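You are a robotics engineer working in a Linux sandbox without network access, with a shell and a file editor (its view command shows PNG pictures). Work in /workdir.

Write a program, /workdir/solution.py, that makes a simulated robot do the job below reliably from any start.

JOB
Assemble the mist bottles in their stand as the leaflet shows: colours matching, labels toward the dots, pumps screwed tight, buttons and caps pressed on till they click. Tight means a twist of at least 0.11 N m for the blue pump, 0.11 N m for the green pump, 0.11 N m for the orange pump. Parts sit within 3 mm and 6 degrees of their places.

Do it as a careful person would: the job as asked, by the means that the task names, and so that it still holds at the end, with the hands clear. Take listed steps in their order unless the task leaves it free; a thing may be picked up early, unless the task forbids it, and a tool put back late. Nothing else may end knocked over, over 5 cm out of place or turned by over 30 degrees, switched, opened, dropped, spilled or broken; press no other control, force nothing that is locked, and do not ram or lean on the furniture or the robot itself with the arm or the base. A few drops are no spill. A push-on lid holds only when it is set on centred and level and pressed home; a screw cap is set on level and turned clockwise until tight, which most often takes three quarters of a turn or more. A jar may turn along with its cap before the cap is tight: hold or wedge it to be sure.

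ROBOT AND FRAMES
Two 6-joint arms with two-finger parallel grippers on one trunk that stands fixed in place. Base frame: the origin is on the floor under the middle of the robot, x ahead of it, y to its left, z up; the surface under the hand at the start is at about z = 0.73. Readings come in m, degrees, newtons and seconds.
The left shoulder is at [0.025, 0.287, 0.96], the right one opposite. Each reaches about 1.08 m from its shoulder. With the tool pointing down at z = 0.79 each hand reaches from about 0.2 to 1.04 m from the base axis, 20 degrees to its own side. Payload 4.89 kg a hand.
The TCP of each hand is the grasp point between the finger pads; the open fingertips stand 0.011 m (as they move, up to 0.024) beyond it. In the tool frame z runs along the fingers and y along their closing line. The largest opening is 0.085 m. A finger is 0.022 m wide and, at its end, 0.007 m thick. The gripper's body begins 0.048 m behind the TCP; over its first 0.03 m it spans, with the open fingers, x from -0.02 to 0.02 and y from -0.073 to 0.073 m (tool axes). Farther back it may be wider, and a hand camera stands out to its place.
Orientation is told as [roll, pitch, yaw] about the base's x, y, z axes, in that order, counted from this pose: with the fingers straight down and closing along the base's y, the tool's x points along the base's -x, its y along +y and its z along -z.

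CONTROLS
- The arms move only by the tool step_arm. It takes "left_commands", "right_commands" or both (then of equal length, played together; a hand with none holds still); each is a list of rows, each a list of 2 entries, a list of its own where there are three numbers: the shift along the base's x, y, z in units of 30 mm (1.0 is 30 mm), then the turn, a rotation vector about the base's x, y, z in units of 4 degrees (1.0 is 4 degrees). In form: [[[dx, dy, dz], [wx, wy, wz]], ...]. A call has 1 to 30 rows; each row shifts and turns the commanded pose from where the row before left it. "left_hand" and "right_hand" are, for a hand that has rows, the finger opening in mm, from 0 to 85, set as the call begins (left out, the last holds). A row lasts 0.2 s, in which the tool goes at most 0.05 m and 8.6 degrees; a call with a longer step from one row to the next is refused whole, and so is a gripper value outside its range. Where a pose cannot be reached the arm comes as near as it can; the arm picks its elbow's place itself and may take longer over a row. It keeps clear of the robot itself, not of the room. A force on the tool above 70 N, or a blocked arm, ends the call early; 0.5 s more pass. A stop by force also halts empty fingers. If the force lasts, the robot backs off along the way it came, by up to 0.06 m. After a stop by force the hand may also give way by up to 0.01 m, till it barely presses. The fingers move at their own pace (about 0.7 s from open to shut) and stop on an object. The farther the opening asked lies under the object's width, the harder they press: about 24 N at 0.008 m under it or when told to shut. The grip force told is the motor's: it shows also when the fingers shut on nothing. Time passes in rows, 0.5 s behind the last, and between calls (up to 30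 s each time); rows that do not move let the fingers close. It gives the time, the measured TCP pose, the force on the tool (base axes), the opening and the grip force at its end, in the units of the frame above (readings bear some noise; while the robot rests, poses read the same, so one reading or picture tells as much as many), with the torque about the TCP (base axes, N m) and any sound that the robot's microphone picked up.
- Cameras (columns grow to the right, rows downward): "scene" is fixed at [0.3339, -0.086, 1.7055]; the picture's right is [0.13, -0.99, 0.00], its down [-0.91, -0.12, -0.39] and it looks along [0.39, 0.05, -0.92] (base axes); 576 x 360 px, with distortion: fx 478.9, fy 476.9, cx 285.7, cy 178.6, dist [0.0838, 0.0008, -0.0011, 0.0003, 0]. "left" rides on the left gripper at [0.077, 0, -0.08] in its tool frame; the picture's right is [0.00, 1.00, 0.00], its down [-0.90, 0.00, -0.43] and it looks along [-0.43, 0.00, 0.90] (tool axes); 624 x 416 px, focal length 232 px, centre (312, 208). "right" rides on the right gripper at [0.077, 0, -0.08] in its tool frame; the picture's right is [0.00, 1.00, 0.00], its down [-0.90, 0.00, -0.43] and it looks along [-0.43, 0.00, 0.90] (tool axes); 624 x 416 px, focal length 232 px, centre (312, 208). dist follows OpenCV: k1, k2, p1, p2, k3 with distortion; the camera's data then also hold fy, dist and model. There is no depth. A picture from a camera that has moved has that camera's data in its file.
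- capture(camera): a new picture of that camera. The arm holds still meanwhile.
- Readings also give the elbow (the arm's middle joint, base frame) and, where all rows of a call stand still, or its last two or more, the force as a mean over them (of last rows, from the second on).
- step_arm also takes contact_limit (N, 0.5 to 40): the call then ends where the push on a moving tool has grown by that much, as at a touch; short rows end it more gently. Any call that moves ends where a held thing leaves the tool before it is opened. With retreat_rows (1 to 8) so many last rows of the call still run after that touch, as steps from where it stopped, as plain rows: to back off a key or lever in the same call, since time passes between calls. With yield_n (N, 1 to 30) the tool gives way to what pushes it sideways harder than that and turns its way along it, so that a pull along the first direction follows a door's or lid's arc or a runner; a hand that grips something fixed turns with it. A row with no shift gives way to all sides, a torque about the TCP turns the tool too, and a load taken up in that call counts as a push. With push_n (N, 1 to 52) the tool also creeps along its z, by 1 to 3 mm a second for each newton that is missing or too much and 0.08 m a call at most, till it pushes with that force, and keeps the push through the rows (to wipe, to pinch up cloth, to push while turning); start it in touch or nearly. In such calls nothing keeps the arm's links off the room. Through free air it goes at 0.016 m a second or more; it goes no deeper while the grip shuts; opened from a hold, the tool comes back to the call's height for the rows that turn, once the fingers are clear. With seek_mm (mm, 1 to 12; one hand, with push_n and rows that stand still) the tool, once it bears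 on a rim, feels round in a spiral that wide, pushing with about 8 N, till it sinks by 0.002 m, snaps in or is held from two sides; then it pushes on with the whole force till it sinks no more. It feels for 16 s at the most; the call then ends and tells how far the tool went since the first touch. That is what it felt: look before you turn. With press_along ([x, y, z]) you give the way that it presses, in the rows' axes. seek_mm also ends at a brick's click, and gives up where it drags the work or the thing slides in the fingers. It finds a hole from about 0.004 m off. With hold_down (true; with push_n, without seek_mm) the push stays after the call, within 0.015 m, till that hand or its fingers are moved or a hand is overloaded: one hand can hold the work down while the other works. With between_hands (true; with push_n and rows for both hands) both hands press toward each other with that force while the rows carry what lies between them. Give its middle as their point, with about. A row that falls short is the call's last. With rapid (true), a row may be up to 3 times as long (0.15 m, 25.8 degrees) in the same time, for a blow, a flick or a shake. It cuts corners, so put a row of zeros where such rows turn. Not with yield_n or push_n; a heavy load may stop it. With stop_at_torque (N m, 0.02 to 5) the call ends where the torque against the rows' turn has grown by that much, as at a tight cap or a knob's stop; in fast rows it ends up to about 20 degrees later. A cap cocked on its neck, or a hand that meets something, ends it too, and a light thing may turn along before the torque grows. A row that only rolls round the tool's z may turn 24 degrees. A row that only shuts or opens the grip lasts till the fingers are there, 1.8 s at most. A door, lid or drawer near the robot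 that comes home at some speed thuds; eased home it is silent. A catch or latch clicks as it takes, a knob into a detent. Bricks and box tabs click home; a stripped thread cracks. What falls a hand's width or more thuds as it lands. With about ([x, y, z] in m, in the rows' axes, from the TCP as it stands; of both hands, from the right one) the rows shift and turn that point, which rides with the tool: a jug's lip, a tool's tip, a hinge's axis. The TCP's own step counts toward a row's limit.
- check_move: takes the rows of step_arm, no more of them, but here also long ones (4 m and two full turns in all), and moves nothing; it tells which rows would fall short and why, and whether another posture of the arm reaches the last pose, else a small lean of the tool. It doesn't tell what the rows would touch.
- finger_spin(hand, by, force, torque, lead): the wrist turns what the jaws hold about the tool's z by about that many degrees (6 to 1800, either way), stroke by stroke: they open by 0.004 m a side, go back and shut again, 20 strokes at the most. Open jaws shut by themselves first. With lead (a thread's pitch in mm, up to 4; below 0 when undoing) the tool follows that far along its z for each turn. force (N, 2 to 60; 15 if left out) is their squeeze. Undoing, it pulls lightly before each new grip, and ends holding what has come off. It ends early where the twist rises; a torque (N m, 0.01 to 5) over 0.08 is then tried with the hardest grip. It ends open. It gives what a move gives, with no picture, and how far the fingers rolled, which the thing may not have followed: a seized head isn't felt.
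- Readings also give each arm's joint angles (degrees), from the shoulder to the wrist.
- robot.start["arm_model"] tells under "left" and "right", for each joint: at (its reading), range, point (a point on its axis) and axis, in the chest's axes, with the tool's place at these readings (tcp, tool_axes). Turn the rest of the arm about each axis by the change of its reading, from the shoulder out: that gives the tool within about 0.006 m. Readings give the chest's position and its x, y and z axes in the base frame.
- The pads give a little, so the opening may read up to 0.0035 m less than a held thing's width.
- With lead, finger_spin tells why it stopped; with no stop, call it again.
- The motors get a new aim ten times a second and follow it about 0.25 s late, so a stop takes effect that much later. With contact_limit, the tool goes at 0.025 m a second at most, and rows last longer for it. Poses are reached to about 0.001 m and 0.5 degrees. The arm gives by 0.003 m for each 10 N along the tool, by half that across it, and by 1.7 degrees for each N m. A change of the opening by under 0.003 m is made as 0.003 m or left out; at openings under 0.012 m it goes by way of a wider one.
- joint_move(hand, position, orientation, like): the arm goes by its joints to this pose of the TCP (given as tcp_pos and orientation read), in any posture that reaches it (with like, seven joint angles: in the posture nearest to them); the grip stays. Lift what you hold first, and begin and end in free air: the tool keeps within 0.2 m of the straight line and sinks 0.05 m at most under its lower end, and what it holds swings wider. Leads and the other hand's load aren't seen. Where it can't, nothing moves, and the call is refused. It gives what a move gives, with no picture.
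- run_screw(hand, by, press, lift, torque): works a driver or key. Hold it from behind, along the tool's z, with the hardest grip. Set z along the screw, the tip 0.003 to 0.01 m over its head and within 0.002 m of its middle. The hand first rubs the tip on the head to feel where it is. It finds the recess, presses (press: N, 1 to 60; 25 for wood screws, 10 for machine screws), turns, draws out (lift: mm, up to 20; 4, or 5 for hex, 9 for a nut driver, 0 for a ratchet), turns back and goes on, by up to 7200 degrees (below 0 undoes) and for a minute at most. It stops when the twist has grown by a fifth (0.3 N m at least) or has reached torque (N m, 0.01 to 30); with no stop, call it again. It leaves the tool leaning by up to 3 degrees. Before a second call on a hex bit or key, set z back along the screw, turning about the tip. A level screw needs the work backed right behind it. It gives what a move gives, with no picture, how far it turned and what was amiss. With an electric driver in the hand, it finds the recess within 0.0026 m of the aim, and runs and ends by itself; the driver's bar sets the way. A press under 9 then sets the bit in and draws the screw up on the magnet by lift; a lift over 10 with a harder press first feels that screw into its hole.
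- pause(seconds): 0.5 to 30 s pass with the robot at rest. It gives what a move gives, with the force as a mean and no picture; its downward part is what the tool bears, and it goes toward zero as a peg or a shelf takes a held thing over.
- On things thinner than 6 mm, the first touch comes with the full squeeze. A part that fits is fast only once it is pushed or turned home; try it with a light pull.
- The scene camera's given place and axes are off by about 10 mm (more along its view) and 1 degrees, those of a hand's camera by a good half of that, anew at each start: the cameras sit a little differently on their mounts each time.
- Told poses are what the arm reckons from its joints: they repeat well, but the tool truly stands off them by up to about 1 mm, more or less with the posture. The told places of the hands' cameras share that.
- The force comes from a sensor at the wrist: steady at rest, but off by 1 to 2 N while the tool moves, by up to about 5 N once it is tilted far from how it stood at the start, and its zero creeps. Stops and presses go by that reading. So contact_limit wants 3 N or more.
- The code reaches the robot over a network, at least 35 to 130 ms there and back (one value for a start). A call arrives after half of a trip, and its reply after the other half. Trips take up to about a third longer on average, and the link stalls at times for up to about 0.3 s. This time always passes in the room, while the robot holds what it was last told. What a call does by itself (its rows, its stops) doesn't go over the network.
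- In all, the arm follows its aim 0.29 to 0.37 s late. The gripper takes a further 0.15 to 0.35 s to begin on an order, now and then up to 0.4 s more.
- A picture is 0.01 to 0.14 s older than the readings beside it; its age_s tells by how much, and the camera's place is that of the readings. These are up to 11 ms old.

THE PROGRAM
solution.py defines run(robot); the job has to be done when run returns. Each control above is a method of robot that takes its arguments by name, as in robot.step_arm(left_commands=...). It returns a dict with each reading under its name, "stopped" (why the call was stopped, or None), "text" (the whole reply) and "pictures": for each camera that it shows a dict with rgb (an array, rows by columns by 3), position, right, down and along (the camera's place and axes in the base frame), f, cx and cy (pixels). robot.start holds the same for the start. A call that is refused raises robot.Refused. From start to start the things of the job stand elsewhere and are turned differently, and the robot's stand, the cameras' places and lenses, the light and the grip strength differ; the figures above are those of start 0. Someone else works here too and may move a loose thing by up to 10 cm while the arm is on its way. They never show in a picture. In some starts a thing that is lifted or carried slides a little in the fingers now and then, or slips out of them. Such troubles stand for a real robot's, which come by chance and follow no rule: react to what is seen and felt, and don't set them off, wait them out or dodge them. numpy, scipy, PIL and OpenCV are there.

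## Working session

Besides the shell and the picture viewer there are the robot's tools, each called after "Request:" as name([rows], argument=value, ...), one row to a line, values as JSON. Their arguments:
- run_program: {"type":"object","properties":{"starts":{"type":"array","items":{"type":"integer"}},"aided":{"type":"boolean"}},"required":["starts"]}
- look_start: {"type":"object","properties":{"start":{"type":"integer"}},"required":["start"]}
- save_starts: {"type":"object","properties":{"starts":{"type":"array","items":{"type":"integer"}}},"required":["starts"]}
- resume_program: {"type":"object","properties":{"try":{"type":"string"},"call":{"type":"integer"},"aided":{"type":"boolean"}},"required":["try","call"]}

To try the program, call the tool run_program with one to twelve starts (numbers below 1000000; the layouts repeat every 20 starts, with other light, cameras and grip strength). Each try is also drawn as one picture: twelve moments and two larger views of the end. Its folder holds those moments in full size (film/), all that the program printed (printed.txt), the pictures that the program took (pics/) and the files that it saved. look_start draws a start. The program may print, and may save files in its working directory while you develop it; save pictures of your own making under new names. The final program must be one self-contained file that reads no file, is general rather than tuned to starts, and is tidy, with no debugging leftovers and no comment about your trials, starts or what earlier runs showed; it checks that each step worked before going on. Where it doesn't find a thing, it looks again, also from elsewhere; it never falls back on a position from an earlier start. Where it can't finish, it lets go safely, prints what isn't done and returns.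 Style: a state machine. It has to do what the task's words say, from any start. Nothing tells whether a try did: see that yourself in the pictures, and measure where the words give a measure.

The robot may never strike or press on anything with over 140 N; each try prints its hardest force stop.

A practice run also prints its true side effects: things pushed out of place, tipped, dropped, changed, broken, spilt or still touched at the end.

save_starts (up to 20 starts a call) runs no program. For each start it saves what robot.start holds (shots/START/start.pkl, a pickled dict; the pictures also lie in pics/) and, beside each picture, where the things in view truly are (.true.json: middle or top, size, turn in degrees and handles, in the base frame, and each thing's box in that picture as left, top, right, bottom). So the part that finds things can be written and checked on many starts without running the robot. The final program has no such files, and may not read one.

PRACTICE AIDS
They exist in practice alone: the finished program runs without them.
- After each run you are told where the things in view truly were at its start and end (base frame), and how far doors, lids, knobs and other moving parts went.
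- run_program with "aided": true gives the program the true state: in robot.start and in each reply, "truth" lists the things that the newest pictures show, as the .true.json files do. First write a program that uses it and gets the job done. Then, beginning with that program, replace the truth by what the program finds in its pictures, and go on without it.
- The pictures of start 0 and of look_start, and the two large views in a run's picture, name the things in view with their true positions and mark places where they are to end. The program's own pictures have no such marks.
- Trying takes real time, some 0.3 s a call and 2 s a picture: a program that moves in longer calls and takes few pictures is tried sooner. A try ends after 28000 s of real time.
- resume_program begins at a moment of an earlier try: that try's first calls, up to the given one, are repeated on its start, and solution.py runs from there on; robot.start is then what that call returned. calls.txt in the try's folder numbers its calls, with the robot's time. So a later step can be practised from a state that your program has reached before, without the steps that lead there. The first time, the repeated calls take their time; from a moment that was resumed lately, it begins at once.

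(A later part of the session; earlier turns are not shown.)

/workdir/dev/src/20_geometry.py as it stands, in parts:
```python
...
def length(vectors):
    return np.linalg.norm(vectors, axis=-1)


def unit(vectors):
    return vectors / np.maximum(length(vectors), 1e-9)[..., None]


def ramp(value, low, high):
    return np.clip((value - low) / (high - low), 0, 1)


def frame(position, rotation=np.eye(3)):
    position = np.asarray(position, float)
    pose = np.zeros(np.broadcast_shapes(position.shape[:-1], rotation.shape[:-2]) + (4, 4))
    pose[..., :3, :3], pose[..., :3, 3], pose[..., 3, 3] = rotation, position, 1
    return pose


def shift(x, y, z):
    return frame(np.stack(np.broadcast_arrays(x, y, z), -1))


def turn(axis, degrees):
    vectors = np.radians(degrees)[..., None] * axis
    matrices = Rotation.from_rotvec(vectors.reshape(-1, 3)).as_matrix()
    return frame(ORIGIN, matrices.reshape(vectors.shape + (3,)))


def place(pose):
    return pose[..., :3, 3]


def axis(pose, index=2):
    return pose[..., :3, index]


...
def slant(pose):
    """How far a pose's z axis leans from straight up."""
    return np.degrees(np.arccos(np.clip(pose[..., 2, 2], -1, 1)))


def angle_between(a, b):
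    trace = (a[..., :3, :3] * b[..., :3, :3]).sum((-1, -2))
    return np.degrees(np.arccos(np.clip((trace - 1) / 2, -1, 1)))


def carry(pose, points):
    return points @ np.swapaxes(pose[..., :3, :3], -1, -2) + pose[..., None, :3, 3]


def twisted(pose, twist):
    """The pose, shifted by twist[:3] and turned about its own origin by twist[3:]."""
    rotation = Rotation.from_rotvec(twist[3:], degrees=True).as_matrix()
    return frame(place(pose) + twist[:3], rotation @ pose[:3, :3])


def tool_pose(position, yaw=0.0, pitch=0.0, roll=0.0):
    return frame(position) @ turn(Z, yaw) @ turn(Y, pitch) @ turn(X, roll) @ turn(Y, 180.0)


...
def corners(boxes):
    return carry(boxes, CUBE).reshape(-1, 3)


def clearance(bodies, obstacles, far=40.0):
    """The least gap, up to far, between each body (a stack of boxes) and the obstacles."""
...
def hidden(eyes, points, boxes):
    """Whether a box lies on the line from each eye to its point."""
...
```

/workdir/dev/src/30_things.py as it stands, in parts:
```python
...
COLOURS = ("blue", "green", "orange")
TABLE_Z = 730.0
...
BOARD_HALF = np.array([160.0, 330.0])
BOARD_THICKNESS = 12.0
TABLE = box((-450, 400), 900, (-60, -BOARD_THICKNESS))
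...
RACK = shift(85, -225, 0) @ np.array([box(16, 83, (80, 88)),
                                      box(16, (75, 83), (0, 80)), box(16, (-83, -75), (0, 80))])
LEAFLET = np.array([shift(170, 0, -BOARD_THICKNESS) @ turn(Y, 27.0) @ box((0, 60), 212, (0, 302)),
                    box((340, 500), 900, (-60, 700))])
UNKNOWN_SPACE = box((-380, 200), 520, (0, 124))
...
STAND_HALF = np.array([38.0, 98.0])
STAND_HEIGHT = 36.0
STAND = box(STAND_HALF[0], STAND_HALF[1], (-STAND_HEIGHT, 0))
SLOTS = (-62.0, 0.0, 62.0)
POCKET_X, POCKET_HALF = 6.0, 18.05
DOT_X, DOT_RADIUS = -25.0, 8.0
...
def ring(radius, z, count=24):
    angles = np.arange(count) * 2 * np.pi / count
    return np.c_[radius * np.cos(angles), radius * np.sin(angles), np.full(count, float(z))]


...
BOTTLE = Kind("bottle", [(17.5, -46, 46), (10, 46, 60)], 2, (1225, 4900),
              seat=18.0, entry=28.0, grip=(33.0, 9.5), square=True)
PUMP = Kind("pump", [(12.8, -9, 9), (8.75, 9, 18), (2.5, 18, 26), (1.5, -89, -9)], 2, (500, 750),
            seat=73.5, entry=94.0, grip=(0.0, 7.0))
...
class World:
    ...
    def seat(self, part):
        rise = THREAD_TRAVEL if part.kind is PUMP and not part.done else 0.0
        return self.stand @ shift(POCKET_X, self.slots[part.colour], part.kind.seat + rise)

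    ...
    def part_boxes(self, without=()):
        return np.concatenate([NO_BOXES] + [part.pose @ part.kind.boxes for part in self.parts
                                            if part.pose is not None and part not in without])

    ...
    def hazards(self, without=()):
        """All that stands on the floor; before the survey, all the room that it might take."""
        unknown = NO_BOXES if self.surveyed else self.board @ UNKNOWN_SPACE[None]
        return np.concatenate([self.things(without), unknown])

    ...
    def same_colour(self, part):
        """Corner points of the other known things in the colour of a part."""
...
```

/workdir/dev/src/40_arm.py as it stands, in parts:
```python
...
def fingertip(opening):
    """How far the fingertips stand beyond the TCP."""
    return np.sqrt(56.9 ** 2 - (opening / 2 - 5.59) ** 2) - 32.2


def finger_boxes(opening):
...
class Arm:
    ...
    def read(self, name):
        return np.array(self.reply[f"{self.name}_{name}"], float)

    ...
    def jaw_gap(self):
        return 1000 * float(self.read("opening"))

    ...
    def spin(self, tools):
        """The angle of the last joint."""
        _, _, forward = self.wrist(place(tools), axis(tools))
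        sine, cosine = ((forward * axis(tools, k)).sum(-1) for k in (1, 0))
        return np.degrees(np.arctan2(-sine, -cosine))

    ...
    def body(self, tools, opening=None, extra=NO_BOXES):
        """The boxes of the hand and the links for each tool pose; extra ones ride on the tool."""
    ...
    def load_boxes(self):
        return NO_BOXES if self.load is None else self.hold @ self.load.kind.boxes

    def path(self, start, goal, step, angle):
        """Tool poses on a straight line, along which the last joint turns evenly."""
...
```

View /workdir/dev/m.png

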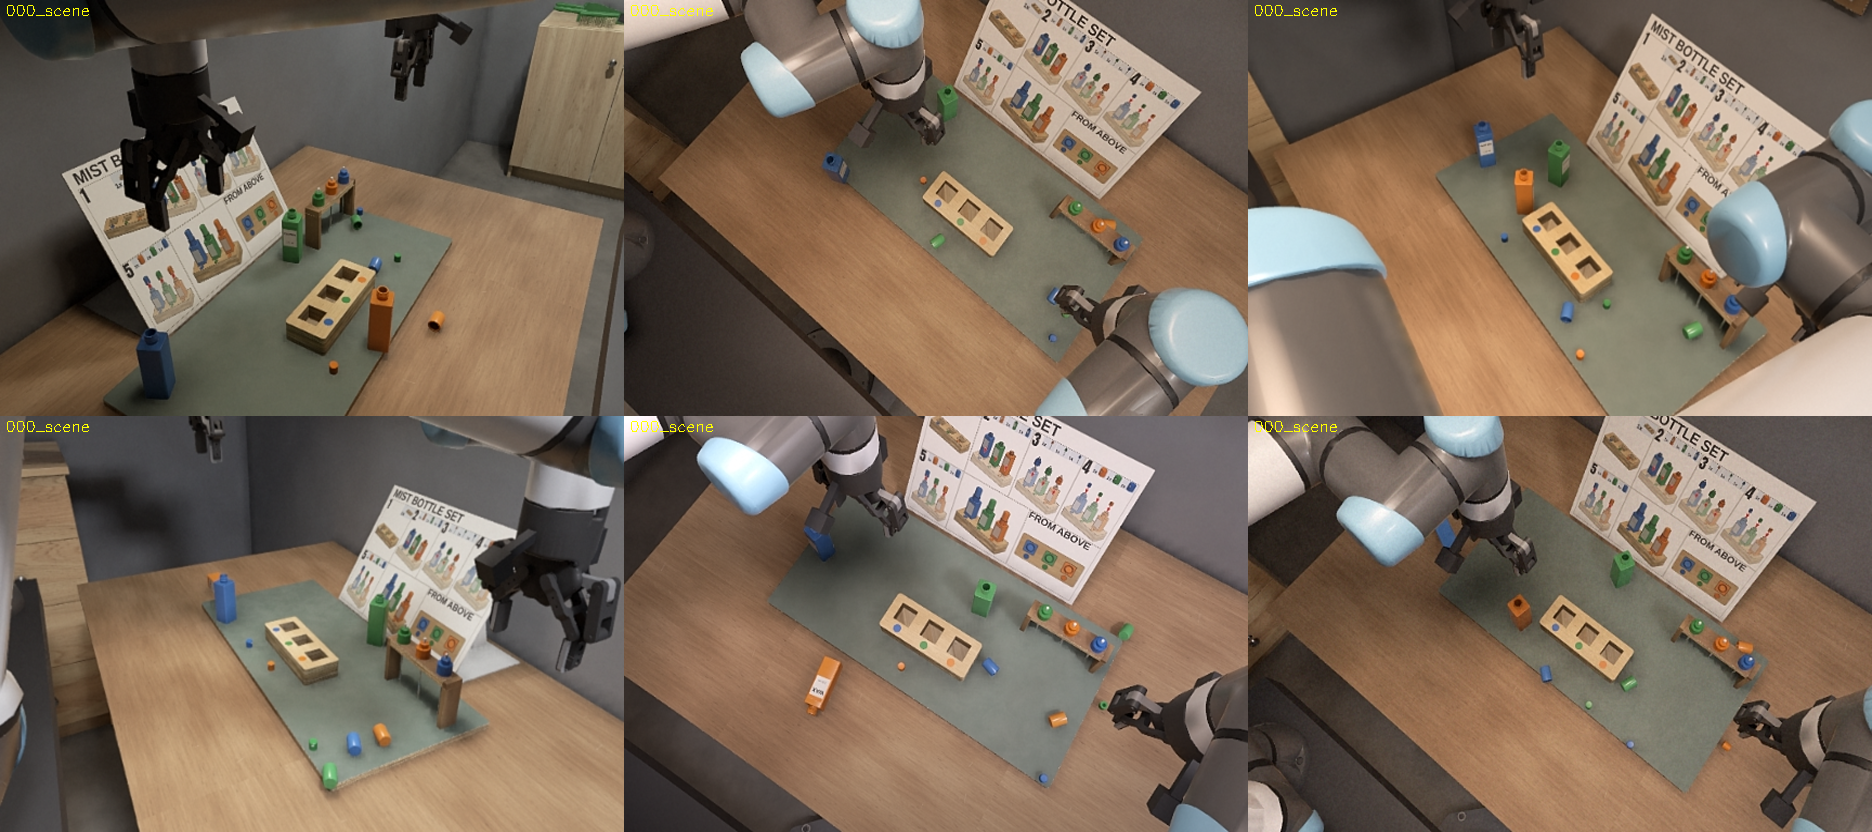

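```bash
cd /workdir/dev/src
sed -i 's/box((340, 500), 900, (-60, 700))/box((400, 500), 900, (-60, 700))/' 30_things.py
cat > 50_vision.py <<'E'
# ------------------------------------------------------------------------------------------ vision

# Twists (shift, turn) along which a fit may move a pose, each as long as the doubt about it.
SLIDE = np.diag([30.0, 30.0, 0.0, 0.0, 0.0, 30.0])
SLIDE_AND_RISE = np.diag([30.0, 30.0, 1.5, 0.0, 0.0, 30.0])
TUMBLE = np.diag([30.0, 30.0, 5.0, 30.0, 30.0, 30.0])
MOUNT_DOUBT = np.diag([6.0, 6.0, 6.0, 1.0, 1.0, 1.0])

# points: model points; pulls: pixels across the edge for each mm that a point moves;
# offsets: pixels from the point to the edge that was found; weights: how clear that edge is
Edges = namedtuple("Edges", "points pulls offsets weights")


class View:
    """A picture of a hand's camera."""

    def __init__(self, arm, picture, screens):
        self.arm, self.rgb = arm, picture["rgb"]
        axes = np.c_[picture["right"], picture["down"], picture["along"]]
        self.told = frame(1000 * np.array(picture["position"]),
                          Rotation.from_matrix(axes).as_matrix())
        self.tool = self.told @ inv(CAMERA)
        self.focal = picture["f"]
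        self.centre = np.array([picture["cx"], picture["cy"]]) - 0.5
        self.fingers = self.tool @ finger_boxes(arm.jaw_gap())
        self.screens = screens        # boxes of what else rides on the robot
        self.tone = cv2.GaussianBlur(np.sqrt(self.rgb.astype(np.float32)), (0, 0), 0.7)
        self.maps = {}

    @property
    def camera(self):
        return self.told @ self.arm.mount

    @property
    def eye(self):
        return place(self.camera)

    def project(self, points):
        local = carry(inv(self.camera), points)
        return local[..., :2] / np.maximum(local[..., 2:], 1.0) * self.focal + self.centre

    def rays(self, pixels):
        pixels = np.atleast_2d(pixels)
        local = np.c_[(pixels - self.centre) / self.focal, np.ones(len(pixels))]
        return unit(local) @ self.camera[:3, :3].T

    def on_level(self, pixels, z):
        rays = self.rays(pixels)
        return self.eye + rays * ((z - self.eye[2]) / np.minimum(rays[:, 2], -1e-3))[:, None]

    def sees(self, points, things=NO_BOXES, border=4):
        pixels = self.project(points)
        size = np.array(self.rgb.shape[1::-1])
        seen = ((pixels > border) & (pixels < size - 1 - border)).all(-1)
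        seen &= (points - self.eye) @ axis(self.camera) > 20
        boxes = np.concatenate([self.fingers, self.screens, things])
        seen[seen] = ~hidden(self.eye, points[seen], boxes)
        return seen

    def chroma(self):
        """Log ratios of red and of blue to green, both zero on the board."""
        balance = 1.0 if self.arm.board_colour is None else self.arm.board_colour
        rgb = self.tone ** 2 / np.float32(balance) + 4
        return np.log(rgb[..., 0] / rgb[..., 1]), np.log(rgb[..., 2] / rgb[..., 1])

    def likeness(self, colour):
        """For each pixel, from 0 to 1, how much it is of a part's colour or of the board's."""
        if not self.maps:
            red, blue = self.chroma()
            self.maps = {"blue": ramp(blue - red / 2, 0.1, 0.5),
                         "green": ramp(np.minimum(-red, 0.15 - blue), 0.05, 0.3),
                         "orange": ramp(red - blue, 0.35, 1.2),
                         "board": 1 - ramp(np.abs(red - blue), 0.1, 0.35)}
        return self.maps[colour]

    def sample(self, image, pixels):
        grid = np.float32(np.atleast_2d(pixels))
        grid = grid if grid.ndim == 3 else grid[None]
        values = cv2.remap(image, grid, None, cv2.INTER_LINEAR, borderMode=cv2.BORDER_REPLICATE)
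        return values.reshape(np.shape(pixels)[:-1] + image.shape[2:])

    def edges(self, points, normals, reach, colour=None):
        """Look for an edge along each normal; with a colour, for one where that colour ends."""
        if not len(points):
            return Edges(points, points, np.zeros(0), np.zeros(0))
        steps = np.arange(-2 * round(reach) - 6, 2 * round(reach) + 7) / 2
        pixels = self.project(points)
        line = pixels[:, None] + steps[:, None] * normals[:, None]
        tone = self.sample(self.tone, line)
        contrast = length(np.roll(tone, -1, 1) - np.roll(tone, 1, 1))
        peak = (contrast >= np.roll(contrast, 1, 1)) & (contrast >= np.roll(contrast, -1, 1))
        clear = contrast / (contrast + 0.5) * ramp(contrast, 0.1, 0.3)
        if colour:
            likeness = uniform_filter1d(self.sample(self.likeness(colour), line), 3, 1)
            clear = clear * ramp(np.roll(likeness, 4, 1) - np.roll(likeness, -4, 1), 0.05, 0.5)
        merit = peak * clear * np.exp(-0.5 * (steps / reach) ** 2)
        row, best = np.arange(len(points)), 6 + merit[:, 6:-6].argmax(1)
        low, top, high = (contrast[row, best + k] for k in (-1, 0, 1))
        offsets = steps[best] + np.clip(0.25 * (high - low) / (2 * top - low - high + 1e-6), -1, 1)
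        pulls = np.stack([((self.project(points + 0.1 * way) - pixels) * normals).sum(1) * 10
                          for way in (X, Y, Z)], 1)
        return Edges(points, pulls, offsets, (peak * clear)[row, best])

    def line_edges(self, points, tangents, reach, things=NO_BOXES, colour=None):
        """Edges along model lines that run anticlockwise, seen from above, round their face."""
        seen = self.sees(points, things)
        points = points[seen]
        along = unit(self.project(points + tangents[seen]) - self.project(points))
        return self.edges(points, np.c_[-along[:, 1], along[:, 0]], reach, colour)

    def hull(self, points):
        """The outline of a convex solid: its corners, their pixels and the sides' normals."""
        pixels = self.project(points)
        order = cv2.convexHull(np.float32(pixels), returnPoints=False)[:, 0]
        sides = unit(np.roll(pixels[order], -1, 0) - pixels[order])
        return points[order], pixels[order], np.c_[sides[:, 1], -sides[:, 0]]

    def outline_edges(self, hulls, alike, reach, things, colour):
        """Edges along the outline of some convex solids, but not before others of their colour."""
        shapes = [self.hull(hull) for hull in hulls + alike]
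        found = []
        for index, (points, pixels, normals) in enumerate(shapes[:len(hulls)]):
            way = np.r_[0, np.cumsum(length(np.roll(pixels, -1, 0) - pixels))]
            at = np.arange(0.5, way[-1], max(way[-1] / 64, 2.0))
            side = np.searchsorted(way, at) - 1
            share = ((at - way[side]) / np.diff(way)[side])[:, None]
            points = (1 - share) * points[side] + share * np.roll(points, -1, 0)[side]
            keep, pixels = self.sees(points, things), self.project(points)
            for _, others, outward in shapes[:index] + shapes[index + 1:]:
                keep &= ((pixels[:, None] - others) * outward).sum(-1).max(1) > 1.5
            found.append(self.edges(points[keep], normals[side][keep], reach, colour))
        return join(found)

    def blobs(self, colour, without=()):
        """Middle pixels and solid angles of the patches of a colour, but for the given solids."""
        mask = np.uint8(self.likeness(colour) > 0.55)
        for points in without:
            pixels = np.int32(np.clip(self.hull(points)[1], -5000, 5000).round())
            cv2.fillConvexPoly(mask, pixels, 0)
            cv2.polylines(mask, [pixels], True, 0, 5)
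        middles, areas = np.zeros((0, 2)), []
        for contour in cv2.findContours(mask, cv2.RETR_EXTERNAL, cv2.CHAIN_APPROX_SIMPLE)[0]:
            hull = cv2.convexHull(contour)
            moments = cv2.moments(hull)
            if moments["m00"] > 15:
                middles = np.r_[middles, [(moments["m10"], moments["m01"])] / np.r_[moments["m00"]]]
                areas.append(moments["m00"] + cv2.arcLength(hull, True) / 2)
        return middles, areas * (self.rays(middles) @ axis(self.camera)) ** 3 / self.focal ** 2


def join(edge_sets):
    return Edges(*map(np.concatenate, zip(*edge_sets)))


def leverage(edges, pivot):
    """Pixels across each edge for a shift by 1 mm and for a turn by 1 degree about the pivot."""
    return np.c_[edges.pulls, np.radians(np.cross(edges.points - pivot, edges.pulls))]


def solve(slopes, edges, reach, moved):
    """The robust least-squares step, in units of doubt, after those already moved."""
    step = np.zeros(len(moved))
    for scale in np.array([0.6, 0.4, 0.25, 0.25]) * reach:
        weights = edges.weights / (1 + ((edges.offsets - slopes @ step) / scale) ** 2) ** 2
        step = np.linalg.solve(slopes.T @ (weights[:, None] * slopes) + np.eye(len(step)),
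                               slopes.T @ (weights * edges.offsets) - moved)
    return step


def support(edges):
    """The share of a model's edges that the pictures bear out."""
    fits = ramp(edges.weights, 0.05, 0.3) * np.exp(-0.5 * (edges.offsets / 0.6) ** 2)
    return fits.sum() / (len(fits) + 5)


def refine(pose, freedom, measure, reaches):
    """Move a pose until its edges lie on the pictures'. Gives the pose and its support."""
    moved = np.zeros(len(freedom))
    for reach in reaches:
        edges = measure(pose, reach)
        step = solve(leverage(edges, place(pose)) @ freedom.T, edges, reach, moved)
        pose, moved = twisted(pose, step @ freedom), moved + step
    return pose, support(measure(pose, 2))


def rectangle(x, y, half, margin, count):
    """Points and tangents along a level rectangle, anticlockwise, but for its corners."""
    points, tangents = [], []
    for normal in (X, Y, -X, -Y):
        tangent = np.cross(Z, normal)
        run = np.linspace(-1, 1, count) * (np.abs(tangent[:2]) @ half - margin)
        points.append((x, y, 0) + normal * np.r_[half, 0] + run[:, None] * tangent)
        tangents.append(np.tile(tangent, (count, 1)))
    return np.concatenate(points), np.concatenate(tangents)


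def stand_edges(view, pose, reach, things=NO_BOXES):
    lines = [rectangle(0, 0, STAND_HALF, 11, 20)]
    for slot in SLOTS:
        lines.append(rectangle(POCKET_X, slot, np.full(2, POCKET_HALF), 4, 6))
        lines.append((ring(DOT_RADIUS, 0, 16) + (DOT_X, slot, 0), np.cross(Z, ring(1, 0, 16))))
    points, tangents = map(np.concatenate, zip(*lines))
    return view.line_edges(carry(pose, points), tangents @ pose[:3, :3].T, reach, things)


def fit_stand(views, pose, things=NO_BOXES, freedom=SLIDE_AND_RISE, reaches=(6, 4, 3, 2, 2)):
    def measure(pose, reach):
        return join([stand_edges(view, pose, reach, things) for view in views])
    return refine(pose, freedom, measure, reaches)


def find_stand(view, z):
    """Try the poses that a blue and a green dot suggest. Gives the best one and its support."""
    dots = {}
    for colour in ("blue", "green"):
        middles, angles = view.blobs(colour)
        points = view.on_level(middles, z)
        areas = angles * length(points - view.eye) ** 2 / -view.rays(middles)[:, 2]
        dots[colour] = points[np.abs(np.log(areas / (np.pi * DOT_RADIUS ** 2))) < 0.8]
    best = None, 0.0
    for blue, green in itertools.product(dots["blue"], dots["green"]):
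        for at_blue, at_green in itertools.permutations(SLOTS, 2):
            if abs(length(blue - green) / abs(at_blue - at_green) - 1) < 0.12:
                y = unit((blue - green) / (at_blue - at_green))
                pose = frame((blue + green) / 2, np.c_[np.cross(y, Z), y, Z])
                pose = pose @ shift(-DOT_X, -(at_blue + at_green) / 2, 0)
                fit = fit_stand([view], pose, freedom=np.diag([30.0, 30, 6, 0, 0, 30]))
                best = max(best, fit, key=lambda fit: fit[1])
    return best


def read_dots(views, stand):
    """For each colour, the slot whose dot has it."""
    def merit(colour, slot):
        points = carry(stand, ring(3, 0, 6) + (DOT_X, slot, 0))
        return sum(view.sample(view.likeness(colour), view.project(points)).mean()
                   for view in views if view.sees(points).all())
    order = max(itertools.permutations(SLOTS), key=lambda order: sum(map(merit, COLOURS, order)))
    return dict(zip(COLOURS, order))


def calibrate(arm, views, stand):
    """Find the camera's true place on its hand from views of the stand."""
    moved = np.zeros(12)
    for reach in (12, 10, 6, 4, 3, 2, 2):
        found = [stand_edges(view, stand, reach) for view in views]
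        slopes = []
        for view, edges in zip(views, found):
            to_camera = np.kron(np.eye(2), view.camera[:3, :3])
            slopes.append(np.c_[leverage(edges, place(stand)) @ SLIDE_AND_RISE,
                                -leverage(edges, view.eye) @ to_camera @ MOUNT_DOUBT])
        step = solve(np.concatenate(slopes), join(found), reach, moved)
        moved += step
        stand = twisted(stand, step[:6] @ SLIDE_AND_RISE)
        arm.mount = arm.mount @ twisted(np.eye(4), step[6:] @ MOUNT_DOUBT)
    return stand, min(support(stand_edges(view, stand, 2)) for view in views)


def find_board(views):
    """Slide the board's front and side edges over a map of where wood gives way to grey."""
    cell, z = 4.0, TABLE_Z + BOARD_THICKNESS
    cells = place(shift(*np.mgrid[200:1100:cell, -700:700:cell], z))
    half_x, half_y = np.int32(np.round(BOARD_HALF / cell))
    merit = np.zeros(cells.shape[:2])
    for view in views:
        red, blue = view.chroma()
        warmth = view.sample(red - blue, view.project(cells))
        warmth[~view.sees(cells)] = np.nan
        fall_x, fall_y = (np.nan_to_num(np.roll(warmth, 2, k) - np.roll(warmth, -2, k))
                          .clip(-0.3, 0.3) for k in (0, 1))
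        front = uniform_filter1d(fall_x, 2 * half_y, 1) * half_y
        side = uniform_filter1d(fall_y, 2 * half_x, 0) * half_x
        merit += np.roll(front, half_x, 0) + np.roll(side, half_y, 1) - np.roll(side, -half_y, 1)
    merit = gaussian_filter(merit, 1.5)
    best = np.unravel_index(merit.argmax(), merit.shape)
    return frame(cells[best]) if merit[best] > 0.05 * (half_x + half_y) else None


def board_colour(view, board):
    points = carry(board, place(shift(*np.mgrid[-140:141:7, -310:311:7], 0)).reshape(-1, 3))
    rgb = view.sample(view.tone, view.project(points[view.sees(points)])) ** 2 + 1
    return np.median(rgb / rgb[:, 1:2], 0)


def fit_board(views, pose, things):
    points, tangents = rectangle(0, 0, BOARD_HALF, 10, 40)

    def measure(pose, reach):
        return join([view.line_edges(carry(pose, points), tangents @ pose[:3, :3].T, reach,
                                     things, "board") for view in views])
    return refine(pose, SLIDE, measure, (12, 8, 4, 2, 2))


E
cat > 60_parts.py <<'E'
# ------------------------------------------------------------------------------- finding the parts

def resting_poses(kind):
    """Ways in which a part can rest on a level surface through the origin."""
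    lying = shift(0, 0, kind.radius) @ turn(Y, 90.0)
    standing = shift(0, 0, kind.half_length)
    if kind is PUMP:
        return list(turn(Z, np.arange(0, 360, 45.0)) @ lying)
    if kind is BOTTLE:
        return [*(turn(Z, np.arange(0, 90, 22.5)) @ standing),
                *(turn(Z, np.arange(0, 360, 30.0)) @ lying)]
    return [standing, *(turn(Z, np.arange(0, 180, 30.0)) @ lying)]


class Finder:
    """Finds one part in some views."""

    def __init__(self, world, part, views):
        self.world, self.part, self.kind, self.views = world, part, part.kind, views
        self.things = world.things([part])
        self.alike = world.same_colour(part)

    def measure(self, pose, reach):
        hulls = [carry(pose, hull) for hull in self.kind.hulls]
        return join([view.outline_edges(hulls, self.alike, reach, self.things, self.part.colour)
                     for view in self.views])

    def fill(self, view, points):
        """How much of the part's colour a view shows at some points; None if it can't tell."""
        seen = view.sees(points, self.things)
        if seen.mean() < 0.7:
            return None
        return view.sample(view.likeness(self.part.colour), view.project(points[seen])).mean()

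    def is_gone(self, pose):
        """Whether the newest view that shows a pose's place finds it empty."""
        points = carry(pose, self.kind.hulls[0] * 0.8)
        fills = [self.fill(view, points) for view in self.views
                 if length(view.eye - place(pose)) < 400]
        fills = [fill for fill in fills if fill is not None]
        return bool(fills) and fills[-1] < 0.25

    def ground(self, points):
        """The height of what a part would rest on at each point."""
        heights = self.world.height(points)
        for top in (self.world.board @ RACK[0], self.world.stand @ STAND):
            local = carry(inv(top), points)
            over = (np.abs(local[:, :2]) < 1).all(1) & (local[:, 2] > 1)
            heights[over] = top[2, 3] + top[2, 2]
        return heights

    def hints(self):
        """Places that patches of the right colour and size point to, with the views that agree."""
        world, kind = self.world, self.kind
        levels = world.board[2, 3] + np.array([-BOARD_THICKNESS, 0, STAND_HEIGHT, 88])
        heights = {kind.radius, kind.half_length + 2}
        blobs = [view.blobs(self.part.colour, self.alike) for view in self.views]
        points = [np.zeros((0, 3))]
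        for view, (middles, _) in zip(self.views, blobs):
            for level, height in itertools.product(levels, heights) if len(middles) else ():
                found = view.on_level(middles, level + height)
                points.append(found[np.abs(self.ground(found) - level) < 3])
        points = np.concatenate(points)
        local = carry(inv(world.board @ TABLE), points)
        points = points[(np.abs(local[:, :2]) < 1).all(1)]
        agree = np.zeros((len(points), len(self.views)))
        for index, (view, (middles, angles)) in enumerate(zip(self.views, blobs)):
            if not len(points):
                break
            away = length(points - view.eye)[:, None]
            miss = length(unit(points - view.eye)[:, None] - view.rays(middles)) * away
            areas = angles * away ** 2
            size = np.maximum(np.log(kind.areas[0] / areas), np.log(areas / kind.areas[1]))
            match = np.exp(-(miss / (0.6 * kind.radius + 1)) ** 2 - (size.clip(0) / 0.5) ** 2)
            seen = view.sees(points, self.things) & (away[:, 0] < 550)
            agree[:, index] = seen * match.max(1, initial=0)
            likeness = cv2.dilate(view.likeness(self.part.colour), np.ones((7, 7)))
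            empty = view.sample(likeness, view.project(points)) < 0.3
            agree[seen & empty & (agree[:, index] < 0.1), :index] *= 0.3
        hints = []
        for best in np.argsort(-agree.sum(1)):
            if agree[best].max() > 0.3 and all(length(points[best] - point) > 2 * kind.radius
                                               for point, _ in hints):
                views = [view for view, vote in zip(self.views, agree[best]) if vote > 0.15]
                hints.append((points[best], views))
        return hints[:3]

    def reaches(self, point):
        size = self.views[0].focal * self.kind.radius / min(length(view.eye - point)
                                                           for view in self.views)
        return np.maximum(np.array([0.7, 0.5, 0.3, 0.15, 0]) * size, 2)

    def fit_at(self, point, freedom=SLIDE):
        """The resting pose near a point that the views bear out best, and its support."""
        floor = shift(point[0], point[1], self.ground(point[None])[0])
        starts = [floor @ pose for pose in resting_poses(self.kind)]
        if self.kind is PUMP and floor[2, 3] > self.world.board[2, 3] + STAND_HEIGHT + 10:
            starts = [floor @ shift(0, 0, PUMP.half_length)]
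        starts.sort(key=lambda pose: abs(pose[2, 3] - point[2]))
        starts = [pose for pose in starts if abs(pose[2, 3] - point[2]) < 18] or starts
        reaches = self.reaches(point)
        fits = [refine(pose, SLIDE, self.measure, reaches[:3]) for pose in starts]
        fits.sort(key=lambda fit: -fit[1])
        fits = [refine(pose, freedom, self.measure, reaches[2:]) for pose, _ in fits[:3]]
        return max(fits, key=lambda fit: fit[1])

    def fit_leaning(self, point):
        """Like fit_at, for a part that may lean on something."""
        starts = frame(point) @ turn(Z, np.arange(0, 360, 45.0)) @ turn(Y, 55.0)
        if self.kind in (BOTTLE, PUMP):
            starts = [*starts, *(starts @ turn(Y, 60.0))]
        reaches = self.reaches(point)
        fits = [refine(pose, TUMBLE, self.measure, np.repeat(reaches[:3], 2)) for pose in starts]
        return refine(max(fits, key=lambda fit: fit[1])[0], TUMBLE, self.measure, reaches[2:])

    def search(self):
        """The best supported pose in all the views, or None."""
        best, best_merit = None, 0.0
        for point, views in self.hints():
            views = sorted(views, key=lambda view: length(view.eye - point))[:3]
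            pose, backing = Finder(self.world, self.part, views).fit_at(point)
            merit = backing + 0.1 * len(views)
            if merit > max(best_merit, 0.6) and not self.is_gone(pose):
                best, best_merit = pose, merit
        return best


E
cat > 70_planning.py <<'E'
# ---------------------------------------------------------------------------------------- planning

ROUTE_MARGIN = 10.0
# Heights and setbacks toward the robot at which a route may cross over.
CROSSINGS = ((0, 0), (840, 0), (870, 0), (900, 0), (940, 0), (990, 0), (900, 70), (960, 100),
             (1030, 60), (1080, 150))
VIEW_TURNS = np.array([tool_pose(ORIGIN, yaw, pitch, roll) for yaw in range(-180, 180, 30)
                       for pitch in (-45, -25, -5, 15, 30) for roll in (-28, 0, 28)])
VIEW_SPOTS = unit(np.array([(0, -0.12, 1), (0, -0.45, 1), (-0.5, -0.15, 1), (0.5, -0.15, 1)]))


class Planner:
    """Chooses routes, viewpoints and grasps for one arm that keep clear of all that is known."""

    def __init__(self, world, arm, other):
        self.world, self.arm, self.other = world, arm, other

    def other_arm(self):
        return self.other.body(self.other.aim[None], extra=self.other.load_boxes())[0]

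    def obstacles(self):
        return np.concatenate([self.world.floor(), self.world.hazards(), self.other_arm()])

    def route(self, goal, opening):
        """Stops that lead to the goal as low as is safe, or None."""
        arm, start, obstacles = self.arm, self.arm.aim, self.obstacles()
        for level, back in CROSSINGS:
            stops = [start]
            for end in (start, goal):
                if level > end[2, 3] + 2 or back:
                    stops.append(shift(-back, 0, max(level - end[2, 3], 0)) @ end)
            stops.append(goal)
            tools = np.concatenate([start[None]] + [arm.path(a, b, 12.0, 4.0)
                                                    for a, b in zip(stops, stops[1:])])
            if not arm.reaches(tools[3:]).all():
                continue
            way = np.cumsum(np.r_[0, length(np.diff(place(tools), axis=0))
                                  + 2 * angle_between(tools[1:], tools[:-1])])
            gaps = clearance(arm.body(tools, opening, arm.load_boxes()), obstacles, 15.0)
            needed = np.minimum(gaps[0] + 0.08 * way, gaps[-1] + 0.08 * (way[-1] - way)) - 2
            if (gaps >= np.minimum(needed, ROUTE_MARGIN)).all():
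                return stops[1:]
        return None

    def viewpoints(self, points, distances, cost, opening, without=()):
        """Tool poses from which the points can be seen, the best first.

        cost rates the directions from the points to the camera.
        """
        arm, target = self.arm, points.mean(0)
        spots = carry(CAMERA, np.concatenate([VIEW_SPOTS * away for away in distances]))
        rotations = np.repeat(VIEW_TURNS[:, :3, :3], len(spots), 0)
        tools = frame(target - carry(VIEW_TURNS, spots).reshape(-1, 3), rotations)
        tools = tools[arm.reaches(tools)]
        eyes = place(tools @ CAMERA)
        costs = (cost(unit(eyes - target)) + length(eyes - target) / distances[0]
                 + 0.3 * (1 - (unit(target - eyes) * axis(tools @ CAMERA)).sum(1))
                 + np.abs(arm.spin(tools) - arm.spin(arm.aim)) / 600
                 + angle_between(tools, arm.aim) / 600)
        order = np.argsort(costs)[:700]
        tools, eyes, costs = tools[order], eyes[order], costs[order]
        free = clearance(arm.body(tools, opening, arm.load_boxes()), self.obstacles(), 15.0) > 12
        tools, eyes, costs = tools[free], eyes[free], costs[free]
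        things = np.concatenate([self.world.things(without), self.other_arm()])
        covered = hidden(eyes[:, None], points, things)
        covered |= hidden(place(CAMERA), carry(inv(tools), points),
                          np.concatenate([finger_boxes(opening), arm.load_boxes()]))
        covered = covered.mean(1)
        return [tools[k] for k in np.argsort(costs + 3 * covered) if covered[k] < 0.6]


E
```

```text
(no output)
```

```bash
cd /workdir/dev/src
python - <<'E'
s=open('50_vision.py').read()
old=s[s.index('def calibrate('):s.index('def find_board(')]
new='''def seek_stand(view, guess, things=NO_BOXES):
    """Fit the stand from several starts round a guess."""
    return max((fit_stand([view], shift(x, y, 0) @ guess, things, ROAM, (8, 5, 3, 2))
                for x, y in itertools.product((0, -10, 10), repeat=2)), key=lambda fit: fit[1])


def calibrate(arm, views, stand):
    """Find the camera's true place on its hand from views of the stand."""
    moved = np.zeros(12)
    apparent = [seek_stand(view, stand)[0] for view in views]
    for reach in (12, 6, 4, 3, 2, 2):
        found, slopes = [], []
        for view, pose in zip(views, apparent):
            edges = stand_edges(view, pose, 3)
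            way = edges.points - carry(stand @ inv(pose), edges.points)
            found.append(edges._replace(offsets=edges.offsets + (edges.pulls * way).sum(1)))
            to_camera = np.kron(np.eye(2), view.camera[:3, :3])
            slopes.append(np.c_[leverage(edges, place(stand)) @ SLIDE_AND_RISE,
                                -leverage(edges, view.eye) @ to_camera @ MOUNT_DOUBT])
        step = solve(np.concatenate(slopes), join(found), reach, moved)
        moved += step
        stand = twisted(stand, step[:6] @ SLIDE_AND_RISE)
        arm.mount = arm.mount @ twisted(np.eye(4), step[6:] @ MOUNT_DOUBT)
        apparent = [stand] * len(views)
    return stand, min(support(stand_edges(view, stand, 2)) for view in views)


'''
s=s.replace(old,new)
s=s.replace("fit = fit_stand([view], pose, freedom=np.diag([30.0, 30, 6, 0, 0, 30]))\n                best = max(best, fit, key=lambda fit: fit[1])","best = max(best, fit_stand([view], pose, freedom=ROAM), key=lambda fit: fit[1])")
s=s.replace("TUMBLE = np.diag","ROAM = np.diag([30.0, 30.0, 6.0, 0.0, 0.0, 30.0])\nTUMBLE = np.diag")
open('50_vision.py','w').write(s)
s=open('70_planning.py').read()
s=s.rstrip()+'''

    def is_free(self, tools, ways, opening, extra=NO_BOXES, without=(), base=NO_BOXES):
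        """The gap to things when each tool pose is shifted by each of its ways.

        It is negative where the arm can't reach or the hand would touch the floor or the base.
        """
        arm = self.arm
        things = np.concatenate([self.world.things(without), self.other_arm()])
        under = np.concatenate([self.world.floor(), base])
        gaps = np.where(clearance(arm.body(tools, opening), under, 2.0) < FLOOR_MARGIN, -1.0, 15.0)
        for way in ways:
            moved = frame(way) @ tools
            gaps[~arm.reaches(moved)] = -1.0
            live = gaps > 0
            gaps[live] = np.minimum(gaps[live], clearance(arm.body(moved[live], opening, extra),
                                                          things, 15.0))
        return gaps

    def seat_tool(self, part, hold, width):
        """The best tool pose for seating a part that is held so, and its cost; or None."""
        kind, world = part.kind, self.world
        spins = np.arange(-180, 180, 360.0 if kind.square else 15.0) + 180 * kind.square
        tools = world.seat(part) @ turn(Z, spins) @ inv(hold)
        column = [other for other in world.parts if other.colour == part.colour and other.mounted]
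        base = world.part_boxes([other for other in world.parts if other not in column])
        ways = [Z * rise for rise in np.linspace(0, kind.entry + HOVER, 6)]
        gaps = self.is_free(tools, ways, width + PLAY, without=column + [part], base=base)
        costs = (axis(tools, 0) @ axis(world.stand, 0) + np.abs(self.arm.spin(tools)) / 200
                 + 0.2 * (8 - gaps).clip(0))
        best = np.argmin(np.where(gaps > THING_MARGIN, costs, np.inf))
        return (tools[best], costs[best]) if gaps[best] > THING_MARGIN else None

    def free_spots(self, part):
        """Places on the board with room to work, the best first, and their costs."""
        world = self.world
        spots = carry(world.board, place(shift(*np.mgrid[-120:121:20, -280:281:20], 0)))
        spots = spots.reshape(-1, 3)
        posts = frame(spots)[:, None] @ box(1, 1, (0, 120))
        room = clearance(posts, world.things([part]), 80.0)
        costs = (length(spots - part.last_place) / 300 - room / 12
                 + (length(spots - self.arm.shoulder) - 650).clip(0) / 50)
        chosen = []
        for k in np.argsort(costs):
            if room[k] > 35 and all(length(spots[k] - spots[j]) > 35 for j in chosen):
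                chosen.append(k)
        return spots[chosen[:16]], costs[chosen[:16]]

    def rest_tool(self, part, hold, width, attitude):
        """The best tool pose for setting a part down with the tool so tilted, and its cost."""
        spots, costs = self.free_spots(part)
        tools = turn(Z, np.arange(0, 360, 30.0)) @ attitude
        points = carry(attitude @ hold, part.kind.points)
        foot = np.r_[place(attitude @ hold)[:2], points[:, 2].min()]
        tools = (frame(spots)[:, None] @ tools @ frame(-foot @ attitude[:3, :3])).reshape(-1, 4, 4)
        ways = [ORIGIN, Z * HOVER * 2, -axis(tools) * APPROACH]
        gaps = self.is_free(tools, ways, width + PLAY, hold @ part.kind.boxes, [part])
        costs = np.repeat(costs, 12) + np.abs(self.arm.spin(tools)) / 200 + 0.3 * (15 - gaps)
        if not (gaps > 6).any():
            return None
        best = np.argmin(np.where(gaps > 6, costs, np.inf))
        return tools[best], costs[best]

    def grasps(self, part, across):
        """Tool poses that take a part across its axis or by its ends, with costs and the width."""
        kind, pose = part.kind, part.pose
        if across:
            level = unit(np.cross(Z, axis(pose))) if 5 < slant(pose) < 175 else axis(pose, 0)
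            closing = axis(turn(axis(pose), np.arange(0, 360, 90.0 if kind.square else 15.0))
                           @ frame(ORIGIN, np.diag([0.0, 0, 0]) + (
                               axis(pose, 0) if kind.square else level)[:, None]))
        else:
            closing = np.array([axis(pose), -axis(pose)])
        closing = closing[np.abs(closing[:, 2]) < 0.52]
        width = 2 * (kind.radius if across else kind.half_length)
        down = unit(closing * closing[:, 2:] - Z)
        upright = frame(ORIGIN, np.stack([np.cross(closing, down), closing, down], -1))
        along, deepest = kind.grip
        way, tilt, along, aside, depth = np.array(list(itertools.product(
            range(len(closing)), np.arange(-60, 61, 7.5), {along, 0.6 * along},
            (0, -2.5, 2.5, -5, 5), [d for d in DEPTHS if d <= deepest]))).reshape(-1, 5).T
        tools = (frame(place(pose) + along[:, None] * axis(pose)) @ upright[np.int32(way)]
                 @ turn(Y, tilt) @ shift(aside, 0, depth - fingertip(width)))
        costs = (np.abs(tilt) / 40 + 3 * np.abs(axis(tools, 1)[:, 2]) + 0.15 * np.abs(aside)
                 - 2.5 * np.log(np.minimum(depth, 11 - np.abs(aside)))
                 + np.abs(self.arm.spin(tools)) / 250
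                 + (along if slant(pose) > 45 else -along) / 20)
        innermost = carry(inv(tools) @ pose, kind.points)[..., 2].min(1)
        closed = clearance(tools[:, None] @ finger_boxes(width), self.world.floor(), 2.0)
        keep = self.arm.reaches(tools) & (innermost > -26) & (closed >= FLOOR_MARGIN)
        return tools[keep], costs[keep], width

    def endings(self, part, tools, across):
        """What could follow each grasp, the most useful first: seat it, stand it up, lay it
        down, move it as it is. Yields the grasps' extra costs and the tool's tilts at the end."""
        holds = inv(tools) @ part.pose
        bend = np.degrees(np.arctan2(holds[:, 0, 2], -holds[:, 2, 2]))
        slack = np.array([0.0, 12.0, 24.0] if part.kind is BUTTON else [0.0])[:, None]
        if across:
            limit = 50 if part.kind is PUMP else 1
            yield np.where(np.abs(bend) < limit, np.abs(bend) / 20, np.inf)[None], None
        if part.kind is PUMP:
            return
        for goal in (0, 90) if across else ():
            if goal < slant(part.pose) - 15 or not goal:
                pitch = bend - np.sign(bend) * (goal + slack)
                costs = np.where(np.abs(pitch) <= 60, np.abs(pitch) / 40 + slack / 12, np.inf)
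                yield costs, tool_pose(ORIGIN, 0.0, pitch)
        if min(slant(part.pose) % 90, -slant(part.pose) % 90) < 5:
            yield np.zeros((1, len(tools))), frame(ORIGIN, tools[None, :, :3, :3])

    def plan(self, part, aside=False):
        """The best way to take a part and to go on with it, or None."""
        for across in (True, False) if part.kind in (BUTTON, CAP) else (True,):
            tools, costs, width = self.grasps(part, across)
            for extra, attitudes in self.endings(part, tools, across) if len(tools) else ():
                if attitudes is not None or not aside:
                    plan = self.best_plan(part, tools, width, costs + extra, attitudes)
                    if plan:
                        return plan
        return None

    def best_plan(self, part, tools, width, costs, attitudes):
        hanging = part.kind is PUMP and slant(part.pose) < 20
        draw = PUMP.entry + 3 if hanging else APPROACH
        useful = np.isfinite(costs).any(0)
        ways = [-axis(tools[useful]) * back for back in np.linspace(0, APPROACH, 4)]
        gaps = np.full(len(tools), -1.0)
        gaps[useful] = self.is_free(tools[useful], ways + [Z * draw] * hanging, width + PLAY,
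                                    without=[part]) if not hanging else self.rack_gaps(
            part, tools[useful], ways, width)
        costs = np.where(gaps > THING_MARGIN, costs + 0.4 * (10 - gaps).clip(0), np.inf)
        plans, ends = [], {}
        for flat in np.argsort(costs, None)[:min(np.isfinite(costs).sum(), 400)]:
            option, k = np.unravel_index(flat, costs.shape)
            hold = inv(tools[k]) @ part.pose
            attitude = None if attitudes is None else attitudes[option, k]
            key = (option, *hold[:3, (0 if part.kind.square else 2):].round(1).ravel(),
                   0 if attitude is None else round(attitude[2, 1], 1))
            if key not in ends:
                ends[key] = (self.seat_tool(part, hold, width) if attitude is None
                             else self.rest_tool(part, hold, width, attitude))
            if ends[key]:
                plans.append((costs[option, k] + ends[key][1], Plan(hold, width, draw, attitude)))
            if len(plans) == 4 or len(ends) > 80:
                break
        return min(plans, key=lambda plan: plan[0])[1] if plans else None


'''
open('70_planning.py','w').write(s)
E
```

```text
(no output)
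```

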